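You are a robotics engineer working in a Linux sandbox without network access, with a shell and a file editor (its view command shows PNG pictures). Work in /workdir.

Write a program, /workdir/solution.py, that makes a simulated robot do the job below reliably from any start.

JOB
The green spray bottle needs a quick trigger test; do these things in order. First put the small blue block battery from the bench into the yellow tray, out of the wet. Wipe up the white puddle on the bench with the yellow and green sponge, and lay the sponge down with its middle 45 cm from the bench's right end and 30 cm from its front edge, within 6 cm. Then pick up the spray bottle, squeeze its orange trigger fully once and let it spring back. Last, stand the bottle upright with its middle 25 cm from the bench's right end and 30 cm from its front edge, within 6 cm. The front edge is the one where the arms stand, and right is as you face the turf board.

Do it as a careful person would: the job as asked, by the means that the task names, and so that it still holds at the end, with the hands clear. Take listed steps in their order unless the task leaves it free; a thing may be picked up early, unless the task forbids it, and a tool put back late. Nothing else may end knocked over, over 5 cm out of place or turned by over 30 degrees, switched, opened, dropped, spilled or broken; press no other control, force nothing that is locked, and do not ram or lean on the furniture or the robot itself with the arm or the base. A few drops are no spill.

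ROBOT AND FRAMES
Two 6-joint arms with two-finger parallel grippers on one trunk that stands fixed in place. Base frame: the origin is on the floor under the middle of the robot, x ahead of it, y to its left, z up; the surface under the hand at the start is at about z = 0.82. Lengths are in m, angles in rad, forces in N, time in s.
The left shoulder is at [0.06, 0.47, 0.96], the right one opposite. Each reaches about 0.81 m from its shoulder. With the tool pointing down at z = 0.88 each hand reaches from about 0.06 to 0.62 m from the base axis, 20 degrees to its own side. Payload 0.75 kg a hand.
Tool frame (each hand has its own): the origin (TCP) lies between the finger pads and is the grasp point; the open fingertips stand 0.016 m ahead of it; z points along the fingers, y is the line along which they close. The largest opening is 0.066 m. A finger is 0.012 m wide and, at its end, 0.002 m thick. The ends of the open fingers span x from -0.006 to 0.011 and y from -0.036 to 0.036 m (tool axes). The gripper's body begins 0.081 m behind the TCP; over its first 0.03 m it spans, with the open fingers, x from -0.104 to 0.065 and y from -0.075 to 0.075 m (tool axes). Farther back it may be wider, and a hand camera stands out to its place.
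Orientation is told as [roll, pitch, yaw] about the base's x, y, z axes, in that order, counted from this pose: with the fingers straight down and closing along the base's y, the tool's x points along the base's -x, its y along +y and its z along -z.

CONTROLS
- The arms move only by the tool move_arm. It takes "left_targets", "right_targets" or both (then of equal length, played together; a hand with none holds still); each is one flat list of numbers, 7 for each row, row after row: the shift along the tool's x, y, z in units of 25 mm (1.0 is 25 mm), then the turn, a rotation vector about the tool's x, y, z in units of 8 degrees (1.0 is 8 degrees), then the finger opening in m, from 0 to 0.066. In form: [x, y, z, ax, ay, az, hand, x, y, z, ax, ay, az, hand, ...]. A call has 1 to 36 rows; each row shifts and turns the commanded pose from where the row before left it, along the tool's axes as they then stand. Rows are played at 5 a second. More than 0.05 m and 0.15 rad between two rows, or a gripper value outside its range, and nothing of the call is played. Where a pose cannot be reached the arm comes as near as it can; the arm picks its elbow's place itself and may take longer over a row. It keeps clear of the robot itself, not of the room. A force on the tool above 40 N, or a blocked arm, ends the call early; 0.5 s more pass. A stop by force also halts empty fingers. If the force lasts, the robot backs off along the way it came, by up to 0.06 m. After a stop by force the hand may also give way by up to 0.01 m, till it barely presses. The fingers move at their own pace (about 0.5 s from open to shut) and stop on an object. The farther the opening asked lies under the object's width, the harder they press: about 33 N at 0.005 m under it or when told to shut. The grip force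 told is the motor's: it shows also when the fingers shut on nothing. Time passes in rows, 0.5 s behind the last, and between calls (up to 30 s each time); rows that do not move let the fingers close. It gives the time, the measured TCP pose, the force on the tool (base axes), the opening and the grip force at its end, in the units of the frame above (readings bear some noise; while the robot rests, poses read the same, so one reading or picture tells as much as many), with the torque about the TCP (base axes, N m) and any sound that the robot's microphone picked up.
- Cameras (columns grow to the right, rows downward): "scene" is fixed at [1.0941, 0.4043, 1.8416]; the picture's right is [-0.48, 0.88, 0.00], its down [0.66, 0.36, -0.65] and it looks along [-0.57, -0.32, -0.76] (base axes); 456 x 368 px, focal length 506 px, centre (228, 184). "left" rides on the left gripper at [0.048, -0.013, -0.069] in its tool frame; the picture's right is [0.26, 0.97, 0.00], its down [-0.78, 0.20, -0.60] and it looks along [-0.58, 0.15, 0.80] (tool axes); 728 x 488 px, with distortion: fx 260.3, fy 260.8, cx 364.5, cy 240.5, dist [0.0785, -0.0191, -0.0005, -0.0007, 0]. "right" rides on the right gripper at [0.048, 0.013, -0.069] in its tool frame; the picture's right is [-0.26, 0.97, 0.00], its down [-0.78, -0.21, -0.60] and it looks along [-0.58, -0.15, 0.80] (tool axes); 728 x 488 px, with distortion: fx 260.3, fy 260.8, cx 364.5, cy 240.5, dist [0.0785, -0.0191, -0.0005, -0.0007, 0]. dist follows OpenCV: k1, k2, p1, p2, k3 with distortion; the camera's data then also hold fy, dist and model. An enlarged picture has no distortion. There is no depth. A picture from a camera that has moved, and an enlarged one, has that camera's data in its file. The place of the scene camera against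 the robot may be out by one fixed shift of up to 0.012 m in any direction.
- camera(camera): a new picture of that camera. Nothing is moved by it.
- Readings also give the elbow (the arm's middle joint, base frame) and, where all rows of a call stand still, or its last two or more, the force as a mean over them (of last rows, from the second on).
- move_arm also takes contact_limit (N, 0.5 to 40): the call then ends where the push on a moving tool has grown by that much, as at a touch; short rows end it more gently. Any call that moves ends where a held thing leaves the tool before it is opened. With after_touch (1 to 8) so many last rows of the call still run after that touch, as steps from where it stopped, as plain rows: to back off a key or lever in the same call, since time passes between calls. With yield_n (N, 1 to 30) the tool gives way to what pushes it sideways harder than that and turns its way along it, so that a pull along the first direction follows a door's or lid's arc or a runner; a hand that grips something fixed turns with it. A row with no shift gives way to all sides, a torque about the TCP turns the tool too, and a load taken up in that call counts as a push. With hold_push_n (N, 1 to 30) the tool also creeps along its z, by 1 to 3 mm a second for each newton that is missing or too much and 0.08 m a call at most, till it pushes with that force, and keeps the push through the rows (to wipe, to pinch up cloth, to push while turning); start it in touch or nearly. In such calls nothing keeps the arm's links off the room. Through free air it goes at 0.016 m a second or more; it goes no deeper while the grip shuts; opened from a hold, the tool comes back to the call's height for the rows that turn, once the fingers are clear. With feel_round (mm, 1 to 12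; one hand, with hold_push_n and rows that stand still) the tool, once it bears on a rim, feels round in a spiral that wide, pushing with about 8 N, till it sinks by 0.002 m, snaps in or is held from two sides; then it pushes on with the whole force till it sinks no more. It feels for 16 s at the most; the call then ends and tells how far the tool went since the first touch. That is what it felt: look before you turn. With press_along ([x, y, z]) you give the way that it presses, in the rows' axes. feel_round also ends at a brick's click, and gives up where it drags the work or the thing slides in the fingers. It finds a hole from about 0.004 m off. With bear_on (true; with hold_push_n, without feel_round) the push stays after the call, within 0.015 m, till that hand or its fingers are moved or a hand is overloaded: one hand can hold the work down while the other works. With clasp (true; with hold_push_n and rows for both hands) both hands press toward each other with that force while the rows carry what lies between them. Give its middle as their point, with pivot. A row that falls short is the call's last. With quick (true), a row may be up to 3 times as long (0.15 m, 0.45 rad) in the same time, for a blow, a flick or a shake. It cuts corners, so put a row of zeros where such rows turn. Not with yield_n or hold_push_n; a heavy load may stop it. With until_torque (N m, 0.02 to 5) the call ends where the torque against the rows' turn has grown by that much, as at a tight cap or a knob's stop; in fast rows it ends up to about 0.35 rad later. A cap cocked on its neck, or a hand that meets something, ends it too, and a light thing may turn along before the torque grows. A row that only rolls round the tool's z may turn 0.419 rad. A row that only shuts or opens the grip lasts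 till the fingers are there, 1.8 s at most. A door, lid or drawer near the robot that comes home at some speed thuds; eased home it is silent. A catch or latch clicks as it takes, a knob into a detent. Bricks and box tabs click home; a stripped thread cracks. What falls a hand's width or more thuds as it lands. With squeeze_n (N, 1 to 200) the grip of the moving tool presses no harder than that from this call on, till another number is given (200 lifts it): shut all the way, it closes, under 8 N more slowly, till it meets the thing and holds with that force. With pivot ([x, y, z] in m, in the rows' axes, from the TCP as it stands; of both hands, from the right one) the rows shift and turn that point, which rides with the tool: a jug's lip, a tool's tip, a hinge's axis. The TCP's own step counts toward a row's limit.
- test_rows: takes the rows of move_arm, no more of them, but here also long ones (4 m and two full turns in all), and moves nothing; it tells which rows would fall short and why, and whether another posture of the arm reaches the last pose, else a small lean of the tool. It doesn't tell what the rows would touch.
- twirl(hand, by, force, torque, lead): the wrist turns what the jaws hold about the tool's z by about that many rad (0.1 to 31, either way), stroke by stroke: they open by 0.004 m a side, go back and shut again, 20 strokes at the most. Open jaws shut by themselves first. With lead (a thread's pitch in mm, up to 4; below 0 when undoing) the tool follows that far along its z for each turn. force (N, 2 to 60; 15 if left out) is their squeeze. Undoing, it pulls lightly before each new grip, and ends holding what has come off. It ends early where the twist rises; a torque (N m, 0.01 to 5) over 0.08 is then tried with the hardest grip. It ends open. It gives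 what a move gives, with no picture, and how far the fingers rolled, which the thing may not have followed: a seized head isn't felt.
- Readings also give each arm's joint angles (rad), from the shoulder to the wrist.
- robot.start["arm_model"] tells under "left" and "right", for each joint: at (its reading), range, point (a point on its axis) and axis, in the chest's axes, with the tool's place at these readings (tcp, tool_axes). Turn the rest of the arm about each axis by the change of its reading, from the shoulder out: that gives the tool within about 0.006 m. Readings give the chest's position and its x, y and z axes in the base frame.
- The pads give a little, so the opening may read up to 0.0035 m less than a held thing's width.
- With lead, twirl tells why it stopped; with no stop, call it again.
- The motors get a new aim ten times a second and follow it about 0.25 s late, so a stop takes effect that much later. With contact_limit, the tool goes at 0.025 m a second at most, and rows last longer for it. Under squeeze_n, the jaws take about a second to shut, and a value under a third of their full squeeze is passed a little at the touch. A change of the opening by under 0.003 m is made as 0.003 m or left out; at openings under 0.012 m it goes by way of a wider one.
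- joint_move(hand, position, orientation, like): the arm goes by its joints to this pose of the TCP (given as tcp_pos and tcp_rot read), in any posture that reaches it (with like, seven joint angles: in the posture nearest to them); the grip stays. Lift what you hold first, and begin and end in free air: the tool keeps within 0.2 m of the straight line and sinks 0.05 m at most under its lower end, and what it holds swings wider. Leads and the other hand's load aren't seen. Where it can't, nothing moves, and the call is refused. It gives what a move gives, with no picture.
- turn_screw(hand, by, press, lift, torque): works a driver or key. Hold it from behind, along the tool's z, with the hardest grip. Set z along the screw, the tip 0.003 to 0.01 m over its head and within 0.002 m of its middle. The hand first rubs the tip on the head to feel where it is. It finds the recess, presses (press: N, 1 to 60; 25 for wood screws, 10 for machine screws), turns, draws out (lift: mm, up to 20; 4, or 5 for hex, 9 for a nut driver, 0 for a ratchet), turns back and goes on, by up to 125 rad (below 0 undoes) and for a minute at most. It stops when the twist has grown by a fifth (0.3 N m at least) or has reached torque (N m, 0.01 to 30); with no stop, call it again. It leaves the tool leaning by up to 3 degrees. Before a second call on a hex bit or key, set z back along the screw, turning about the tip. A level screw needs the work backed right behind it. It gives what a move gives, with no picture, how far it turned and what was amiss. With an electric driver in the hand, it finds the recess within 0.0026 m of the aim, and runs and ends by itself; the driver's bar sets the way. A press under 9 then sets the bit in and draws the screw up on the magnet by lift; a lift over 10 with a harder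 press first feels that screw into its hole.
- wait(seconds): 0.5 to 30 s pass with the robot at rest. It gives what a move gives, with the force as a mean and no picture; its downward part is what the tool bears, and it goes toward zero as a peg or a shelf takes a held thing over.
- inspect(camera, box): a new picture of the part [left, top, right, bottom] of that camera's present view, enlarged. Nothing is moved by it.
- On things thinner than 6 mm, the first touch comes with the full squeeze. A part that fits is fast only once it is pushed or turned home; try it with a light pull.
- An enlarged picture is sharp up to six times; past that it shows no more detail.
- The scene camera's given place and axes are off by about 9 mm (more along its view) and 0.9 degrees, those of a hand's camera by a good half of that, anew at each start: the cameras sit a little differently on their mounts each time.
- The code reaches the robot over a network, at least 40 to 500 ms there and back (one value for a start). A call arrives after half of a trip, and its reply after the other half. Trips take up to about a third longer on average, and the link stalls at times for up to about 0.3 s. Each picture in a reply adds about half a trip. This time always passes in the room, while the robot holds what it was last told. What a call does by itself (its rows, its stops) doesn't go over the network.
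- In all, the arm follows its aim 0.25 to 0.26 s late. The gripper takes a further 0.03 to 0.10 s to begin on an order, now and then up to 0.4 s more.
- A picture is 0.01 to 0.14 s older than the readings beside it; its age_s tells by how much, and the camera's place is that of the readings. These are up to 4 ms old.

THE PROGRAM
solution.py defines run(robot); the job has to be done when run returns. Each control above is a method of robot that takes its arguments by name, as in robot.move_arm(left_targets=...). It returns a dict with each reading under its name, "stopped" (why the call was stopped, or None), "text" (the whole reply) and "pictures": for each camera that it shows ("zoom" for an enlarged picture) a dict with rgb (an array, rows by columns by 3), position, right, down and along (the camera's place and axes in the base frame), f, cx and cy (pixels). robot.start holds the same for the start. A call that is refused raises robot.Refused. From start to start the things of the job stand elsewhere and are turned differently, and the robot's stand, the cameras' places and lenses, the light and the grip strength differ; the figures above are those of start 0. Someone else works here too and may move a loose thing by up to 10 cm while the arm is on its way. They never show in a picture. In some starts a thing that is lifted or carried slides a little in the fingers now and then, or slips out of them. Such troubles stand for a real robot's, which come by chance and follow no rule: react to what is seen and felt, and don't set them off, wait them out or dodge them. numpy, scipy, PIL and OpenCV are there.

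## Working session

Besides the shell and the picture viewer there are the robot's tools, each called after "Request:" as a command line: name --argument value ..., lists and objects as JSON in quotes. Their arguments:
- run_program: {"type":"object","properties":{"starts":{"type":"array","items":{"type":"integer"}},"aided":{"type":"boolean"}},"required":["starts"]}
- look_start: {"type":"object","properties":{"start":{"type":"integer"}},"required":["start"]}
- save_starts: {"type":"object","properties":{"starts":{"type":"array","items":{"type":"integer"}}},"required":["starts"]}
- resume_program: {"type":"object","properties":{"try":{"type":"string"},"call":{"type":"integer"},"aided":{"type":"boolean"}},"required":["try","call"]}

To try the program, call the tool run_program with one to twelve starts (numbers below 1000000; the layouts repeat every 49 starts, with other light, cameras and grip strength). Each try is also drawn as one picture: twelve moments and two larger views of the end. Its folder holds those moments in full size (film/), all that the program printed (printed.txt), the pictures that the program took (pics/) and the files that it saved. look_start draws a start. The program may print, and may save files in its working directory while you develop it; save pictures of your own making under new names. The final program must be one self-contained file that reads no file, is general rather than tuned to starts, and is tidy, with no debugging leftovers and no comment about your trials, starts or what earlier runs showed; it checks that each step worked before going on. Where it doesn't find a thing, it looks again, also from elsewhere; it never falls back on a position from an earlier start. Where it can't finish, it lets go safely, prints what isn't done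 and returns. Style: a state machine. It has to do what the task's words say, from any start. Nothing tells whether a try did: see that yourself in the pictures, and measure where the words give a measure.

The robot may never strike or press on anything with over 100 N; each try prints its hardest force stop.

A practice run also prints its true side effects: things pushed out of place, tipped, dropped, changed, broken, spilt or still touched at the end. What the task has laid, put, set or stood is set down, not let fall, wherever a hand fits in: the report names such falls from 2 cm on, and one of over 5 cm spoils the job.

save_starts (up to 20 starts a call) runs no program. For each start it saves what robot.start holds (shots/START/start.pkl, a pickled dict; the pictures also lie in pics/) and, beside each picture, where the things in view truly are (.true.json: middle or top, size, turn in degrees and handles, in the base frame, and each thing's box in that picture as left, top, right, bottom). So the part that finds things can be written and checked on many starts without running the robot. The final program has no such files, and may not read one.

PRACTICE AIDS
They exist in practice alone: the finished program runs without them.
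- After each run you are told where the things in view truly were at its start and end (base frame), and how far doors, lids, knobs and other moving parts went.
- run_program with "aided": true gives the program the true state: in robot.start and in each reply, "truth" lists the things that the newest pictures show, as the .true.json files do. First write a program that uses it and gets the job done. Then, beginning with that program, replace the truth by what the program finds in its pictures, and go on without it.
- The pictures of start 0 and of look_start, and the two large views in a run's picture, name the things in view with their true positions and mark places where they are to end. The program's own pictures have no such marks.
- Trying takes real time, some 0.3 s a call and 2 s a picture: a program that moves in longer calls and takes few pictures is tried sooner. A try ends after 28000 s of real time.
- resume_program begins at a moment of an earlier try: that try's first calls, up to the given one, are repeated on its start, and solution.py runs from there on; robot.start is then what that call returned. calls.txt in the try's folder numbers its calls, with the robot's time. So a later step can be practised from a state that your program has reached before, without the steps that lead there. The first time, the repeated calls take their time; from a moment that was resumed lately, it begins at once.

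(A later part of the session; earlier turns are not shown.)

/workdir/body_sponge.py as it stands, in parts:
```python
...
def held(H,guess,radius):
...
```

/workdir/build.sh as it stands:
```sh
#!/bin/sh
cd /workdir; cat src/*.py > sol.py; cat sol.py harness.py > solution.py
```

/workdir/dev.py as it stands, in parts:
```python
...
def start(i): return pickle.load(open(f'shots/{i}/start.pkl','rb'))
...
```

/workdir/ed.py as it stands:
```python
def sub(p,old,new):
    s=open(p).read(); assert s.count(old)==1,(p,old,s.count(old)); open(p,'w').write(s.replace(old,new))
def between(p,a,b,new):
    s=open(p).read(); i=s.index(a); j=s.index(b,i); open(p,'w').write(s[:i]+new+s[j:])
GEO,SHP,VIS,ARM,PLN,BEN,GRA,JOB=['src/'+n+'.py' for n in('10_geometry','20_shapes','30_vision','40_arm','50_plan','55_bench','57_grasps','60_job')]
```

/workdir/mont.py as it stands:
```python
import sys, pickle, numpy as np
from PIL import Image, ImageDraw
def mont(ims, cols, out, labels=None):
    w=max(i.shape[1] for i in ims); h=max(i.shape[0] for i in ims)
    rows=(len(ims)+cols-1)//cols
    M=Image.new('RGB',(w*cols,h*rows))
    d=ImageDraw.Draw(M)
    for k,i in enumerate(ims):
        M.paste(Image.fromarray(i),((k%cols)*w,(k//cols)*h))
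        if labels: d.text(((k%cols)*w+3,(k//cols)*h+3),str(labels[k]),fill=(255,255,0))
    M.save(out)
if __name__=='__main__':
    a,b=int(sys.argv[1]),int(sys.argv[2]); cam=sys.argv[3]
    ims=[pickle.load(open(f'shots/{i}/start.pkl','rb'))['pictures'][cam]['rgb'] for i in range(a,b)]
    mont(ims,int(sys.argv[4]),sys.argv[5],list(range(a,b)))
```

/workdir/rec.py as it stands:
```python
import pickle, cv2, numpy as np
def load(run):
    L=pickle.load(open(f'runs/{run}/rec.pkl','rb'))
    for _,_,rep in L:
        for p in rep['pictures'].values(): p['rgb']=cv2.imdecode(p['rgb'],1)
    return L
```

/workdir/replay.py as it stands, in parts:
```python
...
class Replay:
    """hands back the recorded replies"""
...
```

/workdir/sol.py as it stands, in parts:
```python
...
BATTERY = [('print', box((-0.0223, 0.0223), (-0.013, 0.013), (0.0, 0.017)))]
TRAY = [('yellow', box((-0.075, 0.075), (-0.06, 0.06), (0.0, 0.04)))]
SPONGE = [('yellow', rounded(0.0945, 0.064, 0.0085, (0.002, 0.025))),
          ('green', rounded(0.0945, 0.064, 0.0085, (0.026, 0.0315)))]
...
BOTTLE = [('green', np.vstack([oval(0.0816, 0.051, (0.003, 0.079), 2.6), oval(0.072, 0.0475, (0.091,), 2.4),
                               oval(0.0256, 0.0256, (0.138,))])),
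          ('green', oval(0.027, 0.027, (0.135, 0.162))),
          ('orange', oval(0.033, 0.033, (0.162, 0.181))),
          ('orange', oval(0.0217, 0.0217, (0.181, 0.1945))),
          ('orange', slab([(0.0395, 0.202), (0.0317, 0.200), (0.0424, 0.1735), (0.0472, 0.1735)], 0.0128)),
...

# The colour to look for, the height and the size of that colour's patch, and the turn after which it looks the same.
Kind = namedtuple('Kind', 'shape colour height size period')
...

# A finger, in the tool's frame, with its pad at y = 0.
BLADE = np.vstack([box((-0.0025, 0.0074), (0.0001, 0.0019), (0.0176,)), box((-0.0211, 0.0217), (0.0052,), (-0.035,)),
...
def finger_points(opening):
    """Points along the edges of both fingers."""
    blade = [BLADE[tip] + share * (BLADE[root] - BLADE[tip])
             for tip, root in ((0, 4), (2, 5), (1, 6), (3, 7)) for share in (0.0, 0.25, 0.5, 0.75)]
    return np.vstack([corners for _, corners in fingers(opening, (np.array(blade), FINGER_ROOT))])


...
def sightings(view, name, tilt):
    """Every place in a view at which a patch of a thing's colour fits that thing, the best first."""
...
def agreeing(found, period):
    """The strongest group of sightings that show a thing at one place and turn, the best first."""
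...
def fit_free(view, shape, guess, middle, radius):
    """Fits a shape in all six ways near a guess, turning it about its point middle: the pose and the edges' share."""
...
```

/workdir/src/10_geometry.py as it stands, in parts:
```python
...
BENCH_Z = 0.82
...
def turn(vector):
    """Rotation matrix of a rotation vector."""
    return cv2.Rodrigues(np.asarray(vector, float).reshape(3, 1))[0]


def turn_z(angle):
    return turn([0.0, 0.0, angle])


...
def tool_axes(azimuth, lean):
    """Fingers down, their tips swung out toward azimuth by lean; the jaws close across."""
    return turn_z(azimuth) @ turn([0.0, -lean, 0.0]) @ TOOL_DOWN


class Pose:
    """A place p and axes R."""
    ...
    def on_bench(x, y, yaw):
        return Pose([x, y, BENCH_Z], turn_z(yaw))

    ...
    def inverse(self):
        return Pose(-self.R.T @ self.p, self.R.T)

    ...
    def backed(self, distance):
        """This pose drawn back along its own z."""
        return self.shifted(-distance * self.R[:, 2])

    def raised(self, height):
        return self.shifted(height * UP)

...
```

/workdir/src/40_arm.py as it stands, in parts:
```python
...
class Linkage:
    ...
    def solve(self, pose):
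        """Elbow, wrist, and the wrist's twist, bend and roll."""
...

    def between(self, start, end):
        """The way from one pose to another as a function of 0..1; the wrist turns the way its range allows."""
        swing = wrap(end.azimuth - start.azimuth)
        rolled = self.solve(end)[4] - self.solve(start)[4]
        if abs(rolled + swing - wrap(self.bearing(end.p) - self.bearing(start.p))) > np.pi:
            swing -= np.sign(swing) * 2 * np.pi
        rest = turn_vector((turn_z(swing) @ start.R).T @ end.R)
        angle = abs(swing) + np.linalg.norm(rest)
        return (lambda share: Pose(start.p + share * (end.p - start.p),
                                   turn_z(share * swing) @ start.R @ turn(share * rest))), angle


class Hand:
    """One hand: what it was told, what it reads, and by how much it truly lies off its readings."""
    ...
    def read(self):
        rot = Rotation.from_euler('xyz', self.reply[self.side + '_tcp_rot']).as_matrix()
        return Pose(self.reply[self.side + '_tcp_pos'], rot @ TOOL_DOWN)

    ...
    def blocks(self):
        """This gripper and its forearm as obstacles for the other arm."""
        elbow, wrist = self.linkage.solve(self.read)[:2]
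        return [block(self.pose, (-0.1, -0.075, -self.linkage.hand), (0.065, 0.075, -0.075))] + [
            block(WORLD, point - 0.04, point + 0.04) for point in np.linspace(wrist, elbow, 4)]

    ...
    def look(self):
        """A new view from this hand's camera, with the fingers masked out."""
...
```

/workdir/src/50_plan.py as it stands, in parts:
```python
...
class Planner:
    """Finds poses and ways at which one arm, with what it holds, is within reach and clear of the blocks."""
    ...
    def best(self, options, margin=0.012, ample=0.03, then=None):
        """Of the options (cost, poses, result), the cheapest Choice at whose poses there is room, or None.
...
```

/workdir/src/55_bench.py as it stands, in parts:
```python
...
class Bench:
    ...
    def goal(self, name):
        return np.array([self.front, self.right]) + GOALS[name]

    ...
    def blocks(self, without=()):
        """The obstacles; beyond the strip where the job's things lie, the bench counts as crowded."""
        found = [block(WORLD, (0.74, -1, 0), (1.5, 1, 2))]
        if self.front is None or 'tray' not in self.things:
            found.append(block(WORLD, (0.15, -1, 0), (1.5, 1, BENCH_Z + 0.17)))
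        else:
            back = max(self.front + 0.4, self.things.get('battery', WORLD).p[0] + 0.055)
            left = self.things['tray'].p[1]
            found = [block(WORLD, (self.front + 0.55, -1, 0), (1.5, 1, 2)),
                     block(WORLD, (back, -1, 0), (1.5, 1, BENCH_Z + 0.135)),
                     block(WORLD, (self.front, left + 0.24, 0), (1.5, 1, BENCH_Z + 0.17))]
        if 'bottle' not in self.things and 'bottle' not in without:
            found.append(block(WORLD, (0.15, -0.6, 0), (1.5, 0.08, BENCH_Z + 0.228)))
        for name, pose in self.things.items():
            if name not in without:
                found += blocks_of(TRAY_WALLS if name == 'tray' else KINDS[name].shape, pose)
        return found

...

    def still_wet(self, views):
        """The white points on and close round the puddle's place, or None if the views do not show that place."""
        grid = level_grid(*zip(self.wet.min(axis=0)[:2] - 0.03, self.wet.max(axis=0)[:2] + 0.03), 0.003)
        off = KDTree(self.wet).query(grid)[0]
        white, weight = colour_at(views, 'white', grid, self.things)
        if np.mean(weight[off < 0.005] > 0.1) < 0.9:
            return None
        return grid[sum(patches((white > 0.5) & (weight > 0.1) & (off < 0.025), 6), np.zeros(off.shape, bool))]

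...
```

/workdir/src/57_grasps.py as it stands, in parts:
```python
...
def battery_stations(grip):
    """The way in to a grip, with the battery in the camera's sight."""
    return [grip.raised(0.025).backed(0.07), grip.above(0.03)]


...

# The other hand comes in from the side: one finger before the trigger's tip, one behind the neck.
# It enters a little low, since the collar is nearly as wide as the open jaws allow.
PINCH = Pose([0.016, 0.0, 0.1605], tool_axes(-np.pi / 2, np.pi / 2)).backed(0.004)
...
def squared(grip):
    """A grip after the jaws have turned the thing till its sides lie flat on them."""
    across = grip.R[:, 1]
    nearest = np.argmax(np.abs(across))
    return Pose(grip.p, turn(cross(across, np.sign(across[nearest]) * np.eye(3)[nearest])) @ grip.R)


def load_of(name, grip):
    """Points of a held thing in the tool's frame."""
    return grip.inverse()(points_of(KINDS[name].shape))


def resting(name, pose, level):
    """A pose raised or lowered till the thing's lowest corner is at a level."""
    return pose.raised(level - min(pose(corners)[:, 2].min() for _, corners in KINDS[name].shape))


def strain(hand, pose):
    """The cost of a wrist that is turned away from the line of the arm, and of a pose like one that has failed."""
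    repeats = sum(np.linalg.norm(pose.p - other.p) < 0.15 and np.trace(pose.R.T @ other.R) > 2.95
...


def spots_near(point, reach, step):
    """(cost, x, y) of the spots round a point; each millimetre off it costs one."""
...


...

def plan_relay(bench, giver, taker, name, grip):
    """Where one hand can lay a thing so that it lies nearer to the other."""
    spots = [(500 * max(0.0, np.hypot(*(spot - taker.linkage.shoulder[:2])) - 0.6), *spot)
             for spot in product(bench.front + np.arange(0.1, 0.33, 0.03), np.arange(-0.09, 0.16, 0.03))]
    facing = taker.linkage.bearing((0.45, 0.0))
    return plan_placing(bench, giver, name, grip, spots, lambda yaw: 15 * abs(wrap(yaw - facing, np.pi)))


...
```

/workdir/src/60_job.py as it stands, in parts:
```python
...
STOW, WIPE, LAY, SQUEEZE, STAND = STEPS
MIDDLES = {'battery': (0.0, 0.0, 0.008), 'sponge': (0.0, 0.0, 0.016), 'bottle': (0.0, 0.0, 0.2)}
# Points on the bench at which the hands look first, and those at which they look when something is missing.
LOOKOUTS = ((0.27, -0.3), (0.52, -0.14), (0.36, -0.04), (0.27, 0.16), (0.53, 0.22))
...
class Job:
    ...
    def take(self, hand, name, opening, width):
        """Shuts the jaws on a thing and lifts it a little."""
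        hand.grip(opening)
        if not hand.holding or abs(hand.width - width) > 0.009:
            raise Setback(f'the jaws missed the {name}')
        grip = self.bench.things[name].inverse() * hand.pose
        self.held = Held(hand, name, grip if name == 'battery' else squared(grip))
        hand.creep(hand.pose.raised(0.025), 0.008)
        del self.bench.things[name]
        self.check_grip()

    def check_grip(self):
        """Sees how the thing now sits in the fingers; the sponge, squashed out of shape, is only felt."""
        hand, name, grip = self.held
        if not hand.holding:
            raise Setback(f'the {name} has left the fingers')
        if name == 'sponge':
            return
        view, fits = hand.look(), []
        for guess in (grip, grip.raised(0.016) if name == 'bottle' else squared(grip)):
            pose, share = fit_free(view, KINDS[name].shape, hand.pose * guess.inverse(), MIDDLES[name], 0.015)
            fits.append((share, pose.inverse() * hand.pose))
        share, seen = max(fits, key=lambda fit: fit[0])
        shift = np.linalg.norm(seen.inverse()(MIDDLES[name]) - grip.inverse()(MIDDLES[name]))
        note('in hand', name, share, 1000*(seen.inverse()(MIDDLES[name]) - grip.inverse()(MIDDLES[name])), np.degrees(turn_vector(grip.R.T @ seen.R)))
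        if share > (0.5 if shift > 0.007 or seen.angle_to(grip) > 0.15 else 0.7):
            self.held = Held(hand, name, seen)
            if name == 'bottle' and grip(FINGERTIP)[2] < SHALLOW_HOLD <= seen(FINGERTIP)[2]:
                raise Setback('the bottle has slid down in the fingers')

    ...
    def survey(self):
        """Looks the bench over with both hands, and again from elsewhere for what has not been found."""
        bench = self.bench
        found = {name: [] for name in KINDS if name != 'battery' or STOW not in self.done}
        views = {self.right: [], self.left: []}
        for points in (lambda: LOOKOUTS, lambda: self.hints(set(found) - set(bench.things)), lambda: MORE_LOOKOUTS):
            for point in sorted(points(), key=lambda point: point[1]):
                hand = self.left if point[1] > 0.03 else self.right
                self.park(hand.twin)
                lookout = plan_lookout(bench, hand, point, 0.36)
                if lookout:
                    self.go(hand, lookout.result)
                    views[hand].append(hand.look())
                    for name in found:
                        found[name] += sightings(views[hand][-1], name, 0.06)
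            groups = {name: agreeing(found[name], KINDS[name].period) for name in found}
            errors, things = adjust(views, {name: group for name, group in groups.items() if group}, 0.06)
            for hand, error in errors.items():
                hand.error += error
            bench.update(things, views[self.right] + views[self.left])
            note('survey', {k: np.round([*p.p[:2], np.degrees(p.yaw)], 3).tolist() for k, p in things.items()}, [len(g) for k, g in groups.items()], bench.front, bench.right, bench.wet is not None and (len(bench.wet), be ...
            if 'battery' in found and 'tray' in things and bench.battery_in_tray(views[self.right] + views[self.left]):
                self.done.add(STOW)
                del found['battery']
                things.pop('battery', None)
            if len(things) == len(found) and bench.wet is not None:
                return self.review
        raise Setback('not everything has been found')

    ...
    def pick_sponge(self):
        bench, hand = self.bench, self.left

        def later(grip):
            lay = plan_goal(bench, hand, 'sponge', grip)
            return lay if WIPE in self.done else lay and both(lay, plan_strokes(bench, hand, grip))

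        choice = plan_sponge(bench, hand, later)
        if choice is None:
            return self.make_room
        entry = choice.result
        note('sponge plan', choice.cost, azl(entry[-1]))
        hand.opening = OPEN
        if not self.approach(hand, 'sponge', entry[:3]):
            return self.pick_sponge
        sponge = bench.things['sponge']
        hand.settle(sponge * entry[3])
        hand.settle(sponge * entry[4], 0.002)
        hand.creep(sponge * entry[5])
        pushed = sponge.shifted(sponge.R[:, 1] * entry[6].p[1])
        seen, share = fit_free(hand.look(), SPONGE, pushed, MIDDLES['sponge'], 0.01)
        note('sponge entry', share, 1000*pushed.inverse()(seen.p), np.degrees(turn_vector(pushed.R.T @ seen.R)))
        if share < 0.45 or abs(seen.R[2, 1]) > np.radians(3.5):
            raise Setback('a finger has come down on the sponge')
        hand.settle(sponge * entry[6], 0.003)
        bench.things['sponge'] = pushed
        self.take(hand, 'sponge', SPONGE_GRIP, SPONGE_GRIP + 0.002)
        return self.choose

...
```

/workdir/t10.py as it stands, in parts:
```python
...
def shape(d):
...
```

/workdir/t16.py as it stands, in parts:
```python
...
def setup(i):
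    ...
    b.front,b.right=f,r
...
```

```bash
cd /workdir; ls runs/026_start211/pics | grep png | tr '\n' ' '; cat runs/026_start211/printed.txt | head -30; cat pics.py
```

```text
000_left.png 000_right.png 000_scene.png 006_right.png 008_right.png 011_right.png 014_left.png 017_left.png 019_left.png 022_left.png 024_left.png 030_left.png 033_left.png 035_left.png 037_left.png 050_left.png 052_left.png 055_left.png 057_left.png 063_left.png 099_right.png 115_left.png 119_right.png 121_right.png 126_right.png 131_right.png 133_right.png 135_right.png 139_left.png 141_left.png 145_right.png 147_right.png 151_right.png 154_right.png 158_left.png 160_left.png 163_left.png 165_left.png 176_right.png 184_right.png 186_right.png 188_right.png 191_left.png 194_left.png 195_scene.png 198_right.png 200_right.png 202_right.png 206_left.png 208_left.png 211_right.png 213_right.png 215_right.png 219_left.png 221_left.png 222_scene.png 225_right.png 227_right.png 229_right.png 233_left.png 235_left.png 238_right.png 240_right.png 242_right.png 245_left.png 248_left.png 249_scene.png 252_right.png 254_right.png 256_right.png 259_left.png 262_left.png 265_right.png 267_right.png 269_right.png 272_left.png 274_left.png 275_scene.png 278_right.png 280_right.png 282_right.png 285_left.png 287_left.png 291_right.png 293_right.png 295_right.png 298_left.png 300_left.png 301_scene.png 304_right.png 306_right.png 308_right.png 311_left.png 313_left.png 317_right.png 319_right.png 321_right.png 324_left.png 326_left.png 327_scene.png 330_right.png 332_right.png 334_right.png 337_left.png 339_left.png 342_right.png 345_right.png 347_right.png 350_left.png 352_left.png 353_scene.png 356_right.png 358_right.png 360_right.png 363_left.png 365_left.png 368_right.png 371_right.png 373_right.png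 376_left.png 378_left.png 379_scene.png 382_right.png 384_right.png 386_right.png 389_left.png 391_left.png pick_bottle: the bottle has slid down in the fingers
stand_bottle: the right arm stopped in row 4 (right hand): the held thing left the tool; the commanded pose is now the measured one
survey: not everything has been found
survey: not everything has been found
survey: not everything has been found
survey: not everything has been found
survey: not everything has been found
survey: not everything has been found
survey: not everything has been found
survey: not everything has been found
not done: stand the bottle in its place
import sys
from mont import *
from rec import load
import cv2
run=sys.argv[1]; L=load(run)
k=float(sys.argv[3]) if len(sys.argv)>3 else .5; cols=int(sys.argv[4]) if len(sys.argv)>4 else 4
sel=[]
for s in sys.argv[2].split(','):
    a=s.split('-'); sel+=range(int(a[0]),min(int(a[-1])+1,len(L)))
P=[(f'{n} {c}',p['rgb']) for n in sel for c,p in L[n][2]['pictures'].items()]
mont([cv2.resize(im,None,fx=k*488/im.shape[0],fy=k*488/im.shape[0],interpolation=cv2.INTER_AREA) for _,im in P],cols,'v/z.png',[n for n,_ in P])
```

```bash
cd /workdir; cat > pm.py <<'EOF'
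import sys,glob,cv2
from mont import *
run=sys.argv[1]; a,b=map(int,sys.argv[2].split('-')); k=float(sys.argv[3]) if len(sys.argv)>3 else .5; cols=int(sys.argv[4]) if len(sys.argv)>4 else 4
F=[f for f in sorted(glob.glob(f'runs/{run}/pics/*.png')) if a<=int(f.split('/')[-1][:3])<=b]
P=[cv2.imread(f)[...,::-1] for f in F]
mont([cv2.resize(im,None,fx=k*488/im.shape[0],fy=k*488/im.shape[0],interpolation=cv2.INTER_AREA) for im in P],cols,'v/z.png',[f.split('/')[-1][:-4] for f in F])
EOF
python3 pm.py 026_start211 131-195 0.45 4
```

```text
(no output)
```

View /workdir/v/z.png

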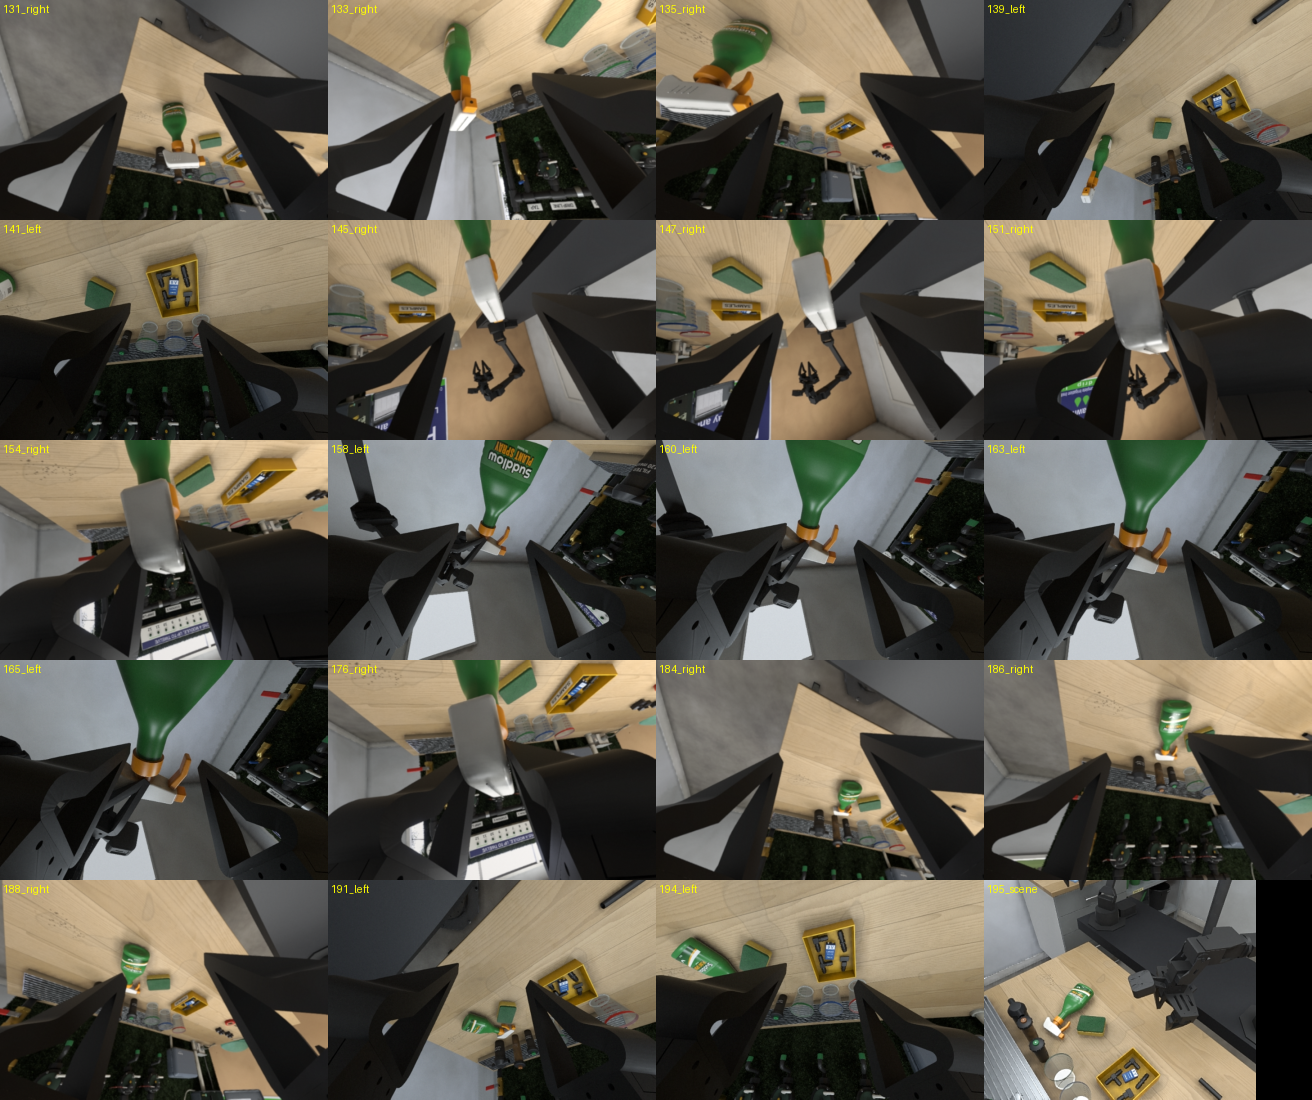

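```bash
cd /workdir; cat replay.py rec.py; sed -n 1,40p t40.py; python3 - <<'EOF'
from replay import *
L=load('025_start156'); R=Replay(L); h=Hand(R,'left'); k=h.linkage
print(k.range, k.upper,k.fore,k.hand,k.shoulder)
print(Hand(R,'right').linkage.range)
for x,y in ((.37,-.12),(.31,-.12),(.43,-.12),(.37,-.18),(.37,-.06)):
  for yaw in (0,20,30):
    b=Pose.on_bench(x,y,np.radians(yaw)).raised(.06)
    print(x,y,yaw,[np.round(k.solve((b*PINCH).backed(d))[2:],2) for d in (0,.14)])
EOF
```

```text
from dev import *
from rec import load
class Replay:
    """hands back the recorded replies"""
    Refused=RuntimeError
    def __init__(s,L): s.L=L; s.start=L[0][2]; s.n=0
    def camera(s,camera): return s.L[s.n][2]
def views_of(run,upto):
    L=load(run); R=Replay(L); H={h:Hand(R,h) for h in('left','right')}; V={H['right']:[],H['left']:[]}
    for n,(name,kw,rep) in enumerate(L[:upto+1]):
        R.n=n
        if name in('move_arm','joint_move'):
            for h in H.values(): h.reply=rep
        elif name=='camera' and kw['camera']!='scene':
            h=H[kw['camera']]; V[h].append(h.look()); V[h][-1].n=n
    return H,V
def surveyed(run,upto):
    H,V=views_of(run,upto); allv=sum(V.values(),[])
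    groups={k:agreeing(sum((sightings(v,k,.06) for v in allv),[]),KINDS[k].period) for k in KINDS}
    err,things=adjust(V,{k:g for k,g in groups.items() if g},.06)
    return H,allv,things,groups
import pickle, cv2, numpy as np
def load(run):
    L=pickle.load(open(f'runs/{run}/rec.pkl','rb'))
    for _,_,rep in L:
        for p in rep['pictures'].values(): p['rgb']=cv2.imdecode(p['rgb'],1)
    return L
from t16 import *
import sys
def bat_story(b,L,R):
    o=[];T=b.things; asided=False
    for k in range(5):
        h,c=L,plan_battery(b,L,lambda g:plan_tray(b,L,g))
        if c is None:
            h,c=R,plan_battery(b,R,lambda g:plan_relay(b,R,L,'battery',g))
        if c is None:
            c=plan_battery(b,L,lambda g:plan_relay(b,L,L,'battery',g)) if asided else None
            if c: return o+['LEFT-RELAY']
        if c is None:
            if asided: return o+['FAIL']
            c=plan_bottle(b,R,lambda g:plan_aside(b,R,g),range(-24,25,8))
            if not c: return o+['ASIDE-NONE']
            T['bottle']=plan_aside(b,R,c.result).result; asided=True; o.append('aside'); continue
        o.append(f'{h.side[0].upper()}{c.cost:.0f}')
        if h is L: return o
        T['battery']=plan_relay(b,R,L,'battery',c.result).result
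    return o+['FAIL-LOOP']
import os
MS=float(os.environ.get("MS",.965))
def case(i,k):
    rng=np.random.default_rng(100*i+k); b,L,R=setup(i); tray_room(b,i)
    for h in (L,R): h.error=np.r_[rng.normal(0,.002,2),rng.normal(0,.004),np.radians(rng.normal(0,2.8,3))]
    T=b.things; L.linkage.most_stretch=R.linkage.most_stretch=MS
    for n in T: T[n]=T[n].moved(np.r_[rng.normal(0,.004,2),0])
    if k>=2:
        while True:
            p=T['battery'].moved(np.r_[heading(rng.uniform(0,6.3))[:2]*rng.uniform(.03,.09),0])
            if p.p[0]<b.front+.43 and distance(p(points_of(BATTERY)),sum((blocks_of(KINDS[n].shape,T[n]) for n in T if n!='battery'),[])).min()>.015: break
        T['battery']=p
    return b,L,R
def one(a):
    b,L,R=case(*a); p=b.things['battery']; t=b.things['tray'].inverse()(p.p)
    gapw=distance(p(points_of(BATTERY)),blocks_of(TRAY,b.things['tray'])).min()
    return a,p.p[:2].round(3),round(np.degrees(p.yaw)),f'f{b.front:.2f} dL{np.linalg.norm(p.p[:2]-L.linkage.shoulder[:2]):.3f} dR{np.linalg.norm(p.p[:2]-R.linkage.shoulder[:2]):.3f} gap{gapw:.3f}',bat_story(b,L,R)
if __name__=='__main__':
    A=eval(sys.argv[1]) if len(sys.argv)>1 else [(i,k) for i in range(49) if i!=30 for k in range(5)]
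    bad=[]
[[-3.0543  3.0543]
 [-1.8151  1.2217]
 [ 0.      0.    ]
 [ 0.0349  3.1067]
 [-3.0543  3.0543]
 [-1.8326  2.1991]
 [-3.0543  3.0543]] 0.30584638300951006 0.2999598806507297 0.19971627374853557 [0.0599 0.47   0.9602]
[[-3.0543  3.0543]
 [-1.8151  1.2217]
 [ 0.      0.    ]
 [ 0.0349  3.1067]
 [-3.0543  3.0543]
 [-1.8326  2.1991]
 [-3.0543  3.0543]]
0.37 -0.12 0 [array([ 1.13, -0.8 , -0.97]), array([ 1.15, -1.06, -0.83])]
0.37 -0.12 20 [array([ 0.45, -0.55, -0.39]), array([ 0.46, -0.8 , -0.33])]
0.37 -0.12 30 [array([-0.05, -0.52,  0.04]), array([-0.05, -0.76,  0.03])]
0.31 -0.12 0 [array([ 0.96, -0.77, -0.8 ]), array([ 1.03, -1.03, -0.71])]
0.31 -0.12 20 [array([ 0.21, -0.58, -0.17]), array([ 0.23, -0.8 , -0.16])]
0.31 -0.12 30 [array([-0.26, -0.59,  0.22]), array([-0.29, -0.81,  0.2 ])]
0.43 -0.12 0 [array([ 1.3 , -0.82, -1.18]), array([ 1.26, -1.09, -0.96])]
0.43 -0.12 20 [array([ 0.7 , -0.52, -0.63]), array([ 0.65, -0.8 , -0.49])]
0.43 -0.12 30 [array([ 0.19, -0.45, -0.17]), array([ 0.18, -0.73, -0.13])]
0.37 -0.18 0 [array([ 1.24, -0.67, -1.15]), array([ 1.11, -0.95, -0.87])]
0.37 -0.18 20 [array([ 0.43, -0.4 , -0.4 ]), array([ 0.35, -0.7 , -0.27])]
0.37 -0.18 30 [array([-0.21, -0.39,  0.19]), array([-0.17, -0.69,  0.13])]
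0.37 -0.06 0 [array([ 1.11, -0.91, -0.89]), array([ 1.22, -1.18, -0.82])]
0.37 -0.06 20 [array([ 0.5 , -0.67, -0.41]), array([ 0.59, -0.89, -0.4 ])]
0.37 -0.06 30 [array([ 0.08, -0.63, -0.07]), array([ 0.1 , -0.82, -0.07])]
```

```bash
cd /workdir; cp -r src old/src_026; cat dev.py; sed -n 1,30p t16.py; cat > e8.py <<'EOF'
from ed import *
between(SHP, "# The colour to look for", "# A finger, in the tool's frame", '''# Fallen over, it rests on its shoulder and its head, which then points along x.
FALLEN = ('bottle on its right side', 'bottle on its left side')
FALL = np.radians(95.7)
FALLEN_NECK = np.array([0.096, 0.0, 0.0185])


def fallen_bottle(side):
    pose = Pose([-0.055, 0.0, 0.0333], turn([0.0, FALL, 0.0]) @ turn_z(side * np.pi / 2))
    return [(colour, pose(corners)) for colour, corners in BOTTLE]


# The colour to look for, the height and the size of that colour's patch, the turn after which the thing
# looks the same, and the point by which it is held.
Kind = namedtuple('Kind', 'shape colour height size period handle')
KINDS = {'battery': Kind(BATTERY, 'blue', 0.012, 0.03, np.pi, (0.0, 0.0, 0.008)),
         'tray': Kind(TRAY, 'yellow', 0.02, 0.125, np.pi, None),
         'sponge': Kind(SPONGE, 'green', 0.03, 0.072, np.pi, (0.0, 0.0, 0.016)),
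         'bottle': Kind(BOTTLE, 'green', 0.07, 0.08, 2 * np.pi, (0.0, 0.0, 0.2)),
         FALLEN[0]: Kind(fallen_bottle(-1), 'green', 0.04, 0.085, 2 * np.pi, FALLEN_NECK),
         FALLEN[1]: Kind(fallen_bottle(1), 'green', 0.04, 0.085, 2 * np.pi, FALLEN_NECK)}

''')
sub(JOB, "MIDDLES = {'battery': (0.0, 0.0, 0.008), 'sponge': (0.0, 0.0, 0.016), 'bottle': (0.0, 0.0, 0.2)}\n", "")
sub(JOB, """        view, fits = hand.look(), []
""", """        view, kind, fits = hand.look(), KINDS[name], []
""")
sub(JOB, "fit_free(view, KINDS[name].shape, hand.pose * guess.inverse(), MIDDLES[name], 0.015)", "fit_free(view, kind.shape, hand.pose * guess.inverse(), kind.handle, 0.015)")
s=open(JOB).read().replace("MIDDLES[name]","kind.handle").replace("MIDDLES['sponge']","KINDS['sponge'].handle"); open(JOB,'w').write(s)
sub(JOB, "grip if name == 'battery' else squared(grip))", "squared(grip) if name in ('sponge', 'bottle') else grip)")
sub(JOB, "found = {name: [] for name in KINDS if name != 'battery' or STOW not in self.done}",
 "found = {name: [] for name in KINDS if name not in FALLEN and (name != 'battery' or STOW not in self.done)}")
sub(BEN, "        if 'bottle' not in self.things and 'bottle' not in without:", "        if not {'bottle', *FALLEN} & {*self.things, *without}:")
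sub(BEN, """    def still_wet(""", '''    def find_fallen(self, views):
        """Looks for the bottle lying on either side; tells whether it does."""
        groups = {name: agreeing([found for view in views for found in sightings(view, name, 0.02)], 2 * np.pi)
                  for name in FALLEN}
        name = max(groups, key=lambda name: sum(sighting.score for sighting in groups[name]))
        if groups[name]:
            self.things[name] = groups[name][0].pose
        return bool(groups[name])

    def still_wet(''')
sub(ARM, """    def between(self""", '''    def smooth(self, poses):
        """Whether the wrist stays bent down and rolls without a jump along these poses."""
        bends, rolls = np.array([self.solve(pose)[3:] for pose in poses]).T
        return bends.min() > 0 and np.abs(np.diff(rolls)).max() < 1.5

    def between(self''')
sub(GRA, """# The other hand comes in""", '''def neck_grips():
    """(cost, grip) of the ways to pinch the fallen bottle's neck with the fingertips just above the bench."""
    for azimuth, lean, roll in product((0, np.pi), range(-50, 40, 10), range(-20, 21, 10)):
        axes = turn([np.radians(roll), 0.0, 0.0]) @ turn([0.0, np.radians(lean), 0.0]) @ tool_axes(azimuth, 0.0)
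        grip = Pose(FALLEN_NECK, axes)
        back = (grip(finger_points(NECK_OPENING))[:, 2].min() - 0.003) / axes[2, 2]
        if back < 0.0125:
            yield 0.3 * abs(lean) + 2 * max(0, abs(lean) - 30) + abs(roll), grip.backed(back)


NECK_OPENING = 0.046

# The other hand comes in''')
sub(GRA, """def plan_relay(""", '''def plan_neck(bench, hand, name, then):
    """The grip on the fallen bottle that also serves the step which then(grip) plans, or None."""
    bottle = bench.things[name]
    options = [(cost + strain(hand, bottle * grip),
                [bottle * grip, bottle * grip.raised(0.03), bottle * battery_stations(grip)[0]], grip)
               for cost, grip in neck_grips()]
    return Planner(hand, bench.blocks([name]), NECK_OPENING).best(options, 0.003, then=then)


def plan_raising(bench, hand, name, grip, start):
    """The poses through which the fallen bottle turns upright with its foot just over the bench, or None."""
    options = []
    for (cost, x, y), swing in product(spots_near(start.p, 0.12, 0.06), np.radians([0, 45, -45, 90, -90])):
        if x > bench.front + 0.09 and y > bench.right + 0.09:
            path = [resting(name, Pose(start.p + share * np.array([x - start.p[0], y - start.p[1], 0.0]),
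                                       turn_z(start.yaw + share * swing) @ turn([0.0, -share * FALL, 0.0])),
                            BENCH_Z + 0.02) for share in np.linspace(0, 1, 6)]
            poses = [pose * grip for pose in path]
            if hand.linkage.smooth(poses):
                options.append((0.2 * cost + 15 * abs(swing),
                                poses[:1:-1] + [poses[-1].raised(-0.02), poses[-1].backed(0.07)], path[1:]))
    return Planner(hand, bench.blocks([name]), NECK_OPENING, load_of(name, grip)).best(options)


def plan_relay(''')
EOF
python3 e8.py; ./build.sh
```

```text
import pickle, json, os, sys, time, numpy as np, cv2
import sol
from sol import *
from mont import mont
from tab import truth, ids
np.set_printoptions(precision=4,suppress=True,linewidth=170)
def start(i): return pickle.load(open(f'shots/{i}/start.pkl','rb'))
def tcp(r,h): return Pose(r[h+'_tcp_pos'],Rotation.from_euler('xyz',r[h+'_tcp_rot']).as_matrix()@TOOL_DOWN)
def draw(im,view,shape,rel,col=(255,0,255),k=1):
    for _,_,at,_ in outline_points(view,shape,rel):
        for u,v in at:
            x,y=int(round((u+.5)*k-.5)),int(round((v+.5)*k-.5))
            if 0<=y<im.shape[0] and 0<=x<im.shape[1]: im[y:y+(1 if k<2 else 2),x:x+(1 if k<2 else 2)]=col
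def img(view,k=1,gamma=1):
    im=(255*(np.clip(view.rgb,0,255)/255)**gamma).astype('u1')
    return cv2.resize(im,None,fx=k,fy=k,interpolation=cv2.INTER_CUBIC) if k!=1 else im
def true_poses(T):
    P={}
    for n,k in (('block battery','battery'),('samples tray','tray'),('sponge','sponge'),('small spray bottle','bottle')):
        if n not in T: continue
        t=T[n]; x,y=t['centre'][:2]
        if k=='sponge':
            c=np.array(t['corners'])[:,:2]; e=[c[1]-c[0]+c[2]-c[3],c[2]-c[1]+c[3]-c[0]]; e=max(e,key=np.linalg.norm); yaw=np.arctan2(e[1],e[0])
        else: yaw=np.radians(t['yaw']+{'battery':90,'tray':0,'bottle':180}[k])
        if k=='bottle': x,y=np.array([x,y])-0.0095*heading(yaw)[:2]
        P[k]=Pose.on_bench(x,y,yaw)
    return P
SH={'battery':BATTERY,'tray':TRAY,'sponge':SPONGE,'bottle':BOTTLE}
def calib(v,tool,opening=OPEN):
    m=tool.inverse()*v.camera
    pl=lambda x: Pose(m.p+x[:3],turn(x[3:])@m.R).inverse()
    sh=fingers(opening)[::2]
    x,sc,n=fit_edges(v,sh,pl,[.005]*3+[.006]*3,(30,20,12,6,4,4))
    return pl(x).inverse(),sc
def true_tool(v,tool,mount,P,opening=OPEN,x0=None):
    """arm error from the true things"""
    v.hide(fingers(opening),mount.inverse(),3)
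    shape=[(c,P[k](pts)) for k in P for c,pts in SH[k]]
    pl=lambda x:(Pose(tool.p+x[:3],turn(x[3:])@tool.R)*mount).inverse()
    x,sc,n=fit_edges(v,shape,pl,[.008]*3+[.06]*3,(35,30,25,20,12,8,6,4,4),x0)
    return x,sc,n,shape,pl(x)
def layout(i):
    T=truth(i); P=true_poses(T)
    if 'bench top' not in T: return P,None,None
    b=T['bench top']['top']; return P,b[0]-.375,b[1]-.77
from dev import *
from multiprocessing import Pool
PUD=pickle.load(open('puddles.pkl','rb'))
class Fake:
    def __init__(s,i): s.start=start(i)
def azl(g): return f"az{np.degrees(g.azimuth):.0f}/{np.degrees(np.arccos(-g.R[2,2])):.0f}"
def setup(i):
    P,f,r=layout(i); b=Bench(); b.things=P
    if f is None: f,r={17:(.24,-.45),18:(.19,-.45),24:(.24,-.45),36:(.19,-.4),40:(.24,-.35)}[i]
    b.front,b.right=f,r
    b.wet=PUD[0][2]-PUD[0][2].mean(0)+[f+.14,r+.40,BENCH_Z]
    R=Fake(i); L,R=Hand(R,'left'),Hand(R,'right'); L.twin,R.twin=R,L
    return b,L,R
def tray_room(b,i):
    T=truth(i); g=b.things['tray'](TRAY_GRID); bl=[]
    for n,t in T.items():
        if n.startswith('barbed'):
            s=np.array(t['size'])/2; bl.append(block(Pose(t['centre'],turn_z(np.radians(t['yaw']))),-s*[1,.7,1],s*[1,.7,1]))
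    taken=distance(g.reshape(-1,3),bl).reshape(g.shape[:2])<0 if bl else np.zeros(g.shape[:2],bool)
    b.tray_room=.002*cv2.distanceTransform((~taken).astype('u1'),cv2.DIST_L2,5)
def story(b,L,R):
    o=[]; T=b.things
    def aside():
        c=plan_bottle(b,R,lambda g:plan_aside(b,R,g),range(-24,25,8))
        if not c: o.append('ASIDE-NONE'); return False
        o.append(f'aside {c.cost:.0f} {azl(c.result)} s{R.linkage.stretch(T["bottle"]*c.result):.2f}'); T['bottle']=plan_aside(b,R,c.result).result; return True
    for k in range(4):
        h,c=L,plan_battery(b,L,lambda g:plan_tray(b,L,g))
        if c is None or c.cost>RELAY_COST:
            r=plan_battery(b,R,lambda g:plan_relay(b,R,L,'battery',g))
```

```bash
cd /workdir; cat > t41.py <<'EOF'
from t16 import *
import sys
def base(i=15):
    b,L,R=setup(i); b.dry=True; b.things.pop('bottle'); b.things.pop('battery'); b.things['sponge']=Pose.on_bench(*b.goal('sponge'),2.3)
    return b,L,R
def one(a):
    x,y,yaw=a; b,L,R=base(); n=FALLEN[0]; p=Pose.on_bench(x,y,np.radians(yaw)); b.things[n]=p; t=time.time()
    o=''
    for h in (R,L):
        c=plan_neck(b,h,n,lambda g:plan_raising(b,h,n,g,p))
        if c: o+=f'{h.side[0].upper()}{c.cost:<3.0f}'
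        else: o+=(h.side[0]+'   ') if plan_neck(b,h,n,None) else '.   '
    return o,time.time()-t
if __name__=='__main__':
    b,L,R=base(); print(b.front,b.right,len(list(neck_grips())))
    Y=list(range(-180,180,45)); print(' '*12+''.join(f'{y:<10}' for y in Y))
    with Pool(2) as p:
        for x in (.33,.42,.51):
            for y in (-.28,-.18,-.08):
                r=p.map(one,[(x,y,w) for w in Y]); print(f'{x:.2f} {y:.2f}  '+'| '.join(o for o,_ in r),f'{max(t for _,t in r):.1f}s',flush=True)
EOF
time python3 t41.py
```

```text
0.24 -0.4 82
            -180      -135      -90       -45       0         45        90        135       
0.33 -0.28  R24 .   | R27 .   | R21 .   | R5  .   | R13 .   | R12 .   | R2  .   | R15 .    0.5s
0.33 -0.18  R19 .   | R27 .   | R18 .   | R10 .   | R17 .   | R24 .   | R13 l   | R7  l    0.8s
0.33 -0.08  R20 L58 | R30 l   | R32 l   | R27 l   | R34 l   | R50 L74 | R35 L81 | R6  L76  1.6s
0.42 -0.28  R28 .   | R27 .   | R22 .   | R5  .   | R15 .   | R12 .   | R3  .   | R22 .    0.5s
0.42 -0.18  R30 .   | R27 .   | R19 .   | R6  .   | R16 .   | R27 .   | R31 l   | R24 l    1.0s
0.42 -0.08  R36 L136| R54 .   | R36 .   | R30 .   | R53 .   | r   L166| R89 L139| R29 l    1.9s
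0.51 -0.28  R28 .   | R28 .   | R22 .   | r   .   | r   .   | r   .   | R18 .   | R22 .    0.7s
0.51 -0.18  R41 .   | R50 .   | R30 .   | R85 .   | r   .   | r   .   | R59 .   | R38 .    0.8s
0.51 -0.08  R59 l   | R88 .   | R56 .   | R83 .   | r   .   | .   .   | .   .   | R49 l    1.4s
real	0m28.113s
user	0m51.138s
sys	0m0.622s
```

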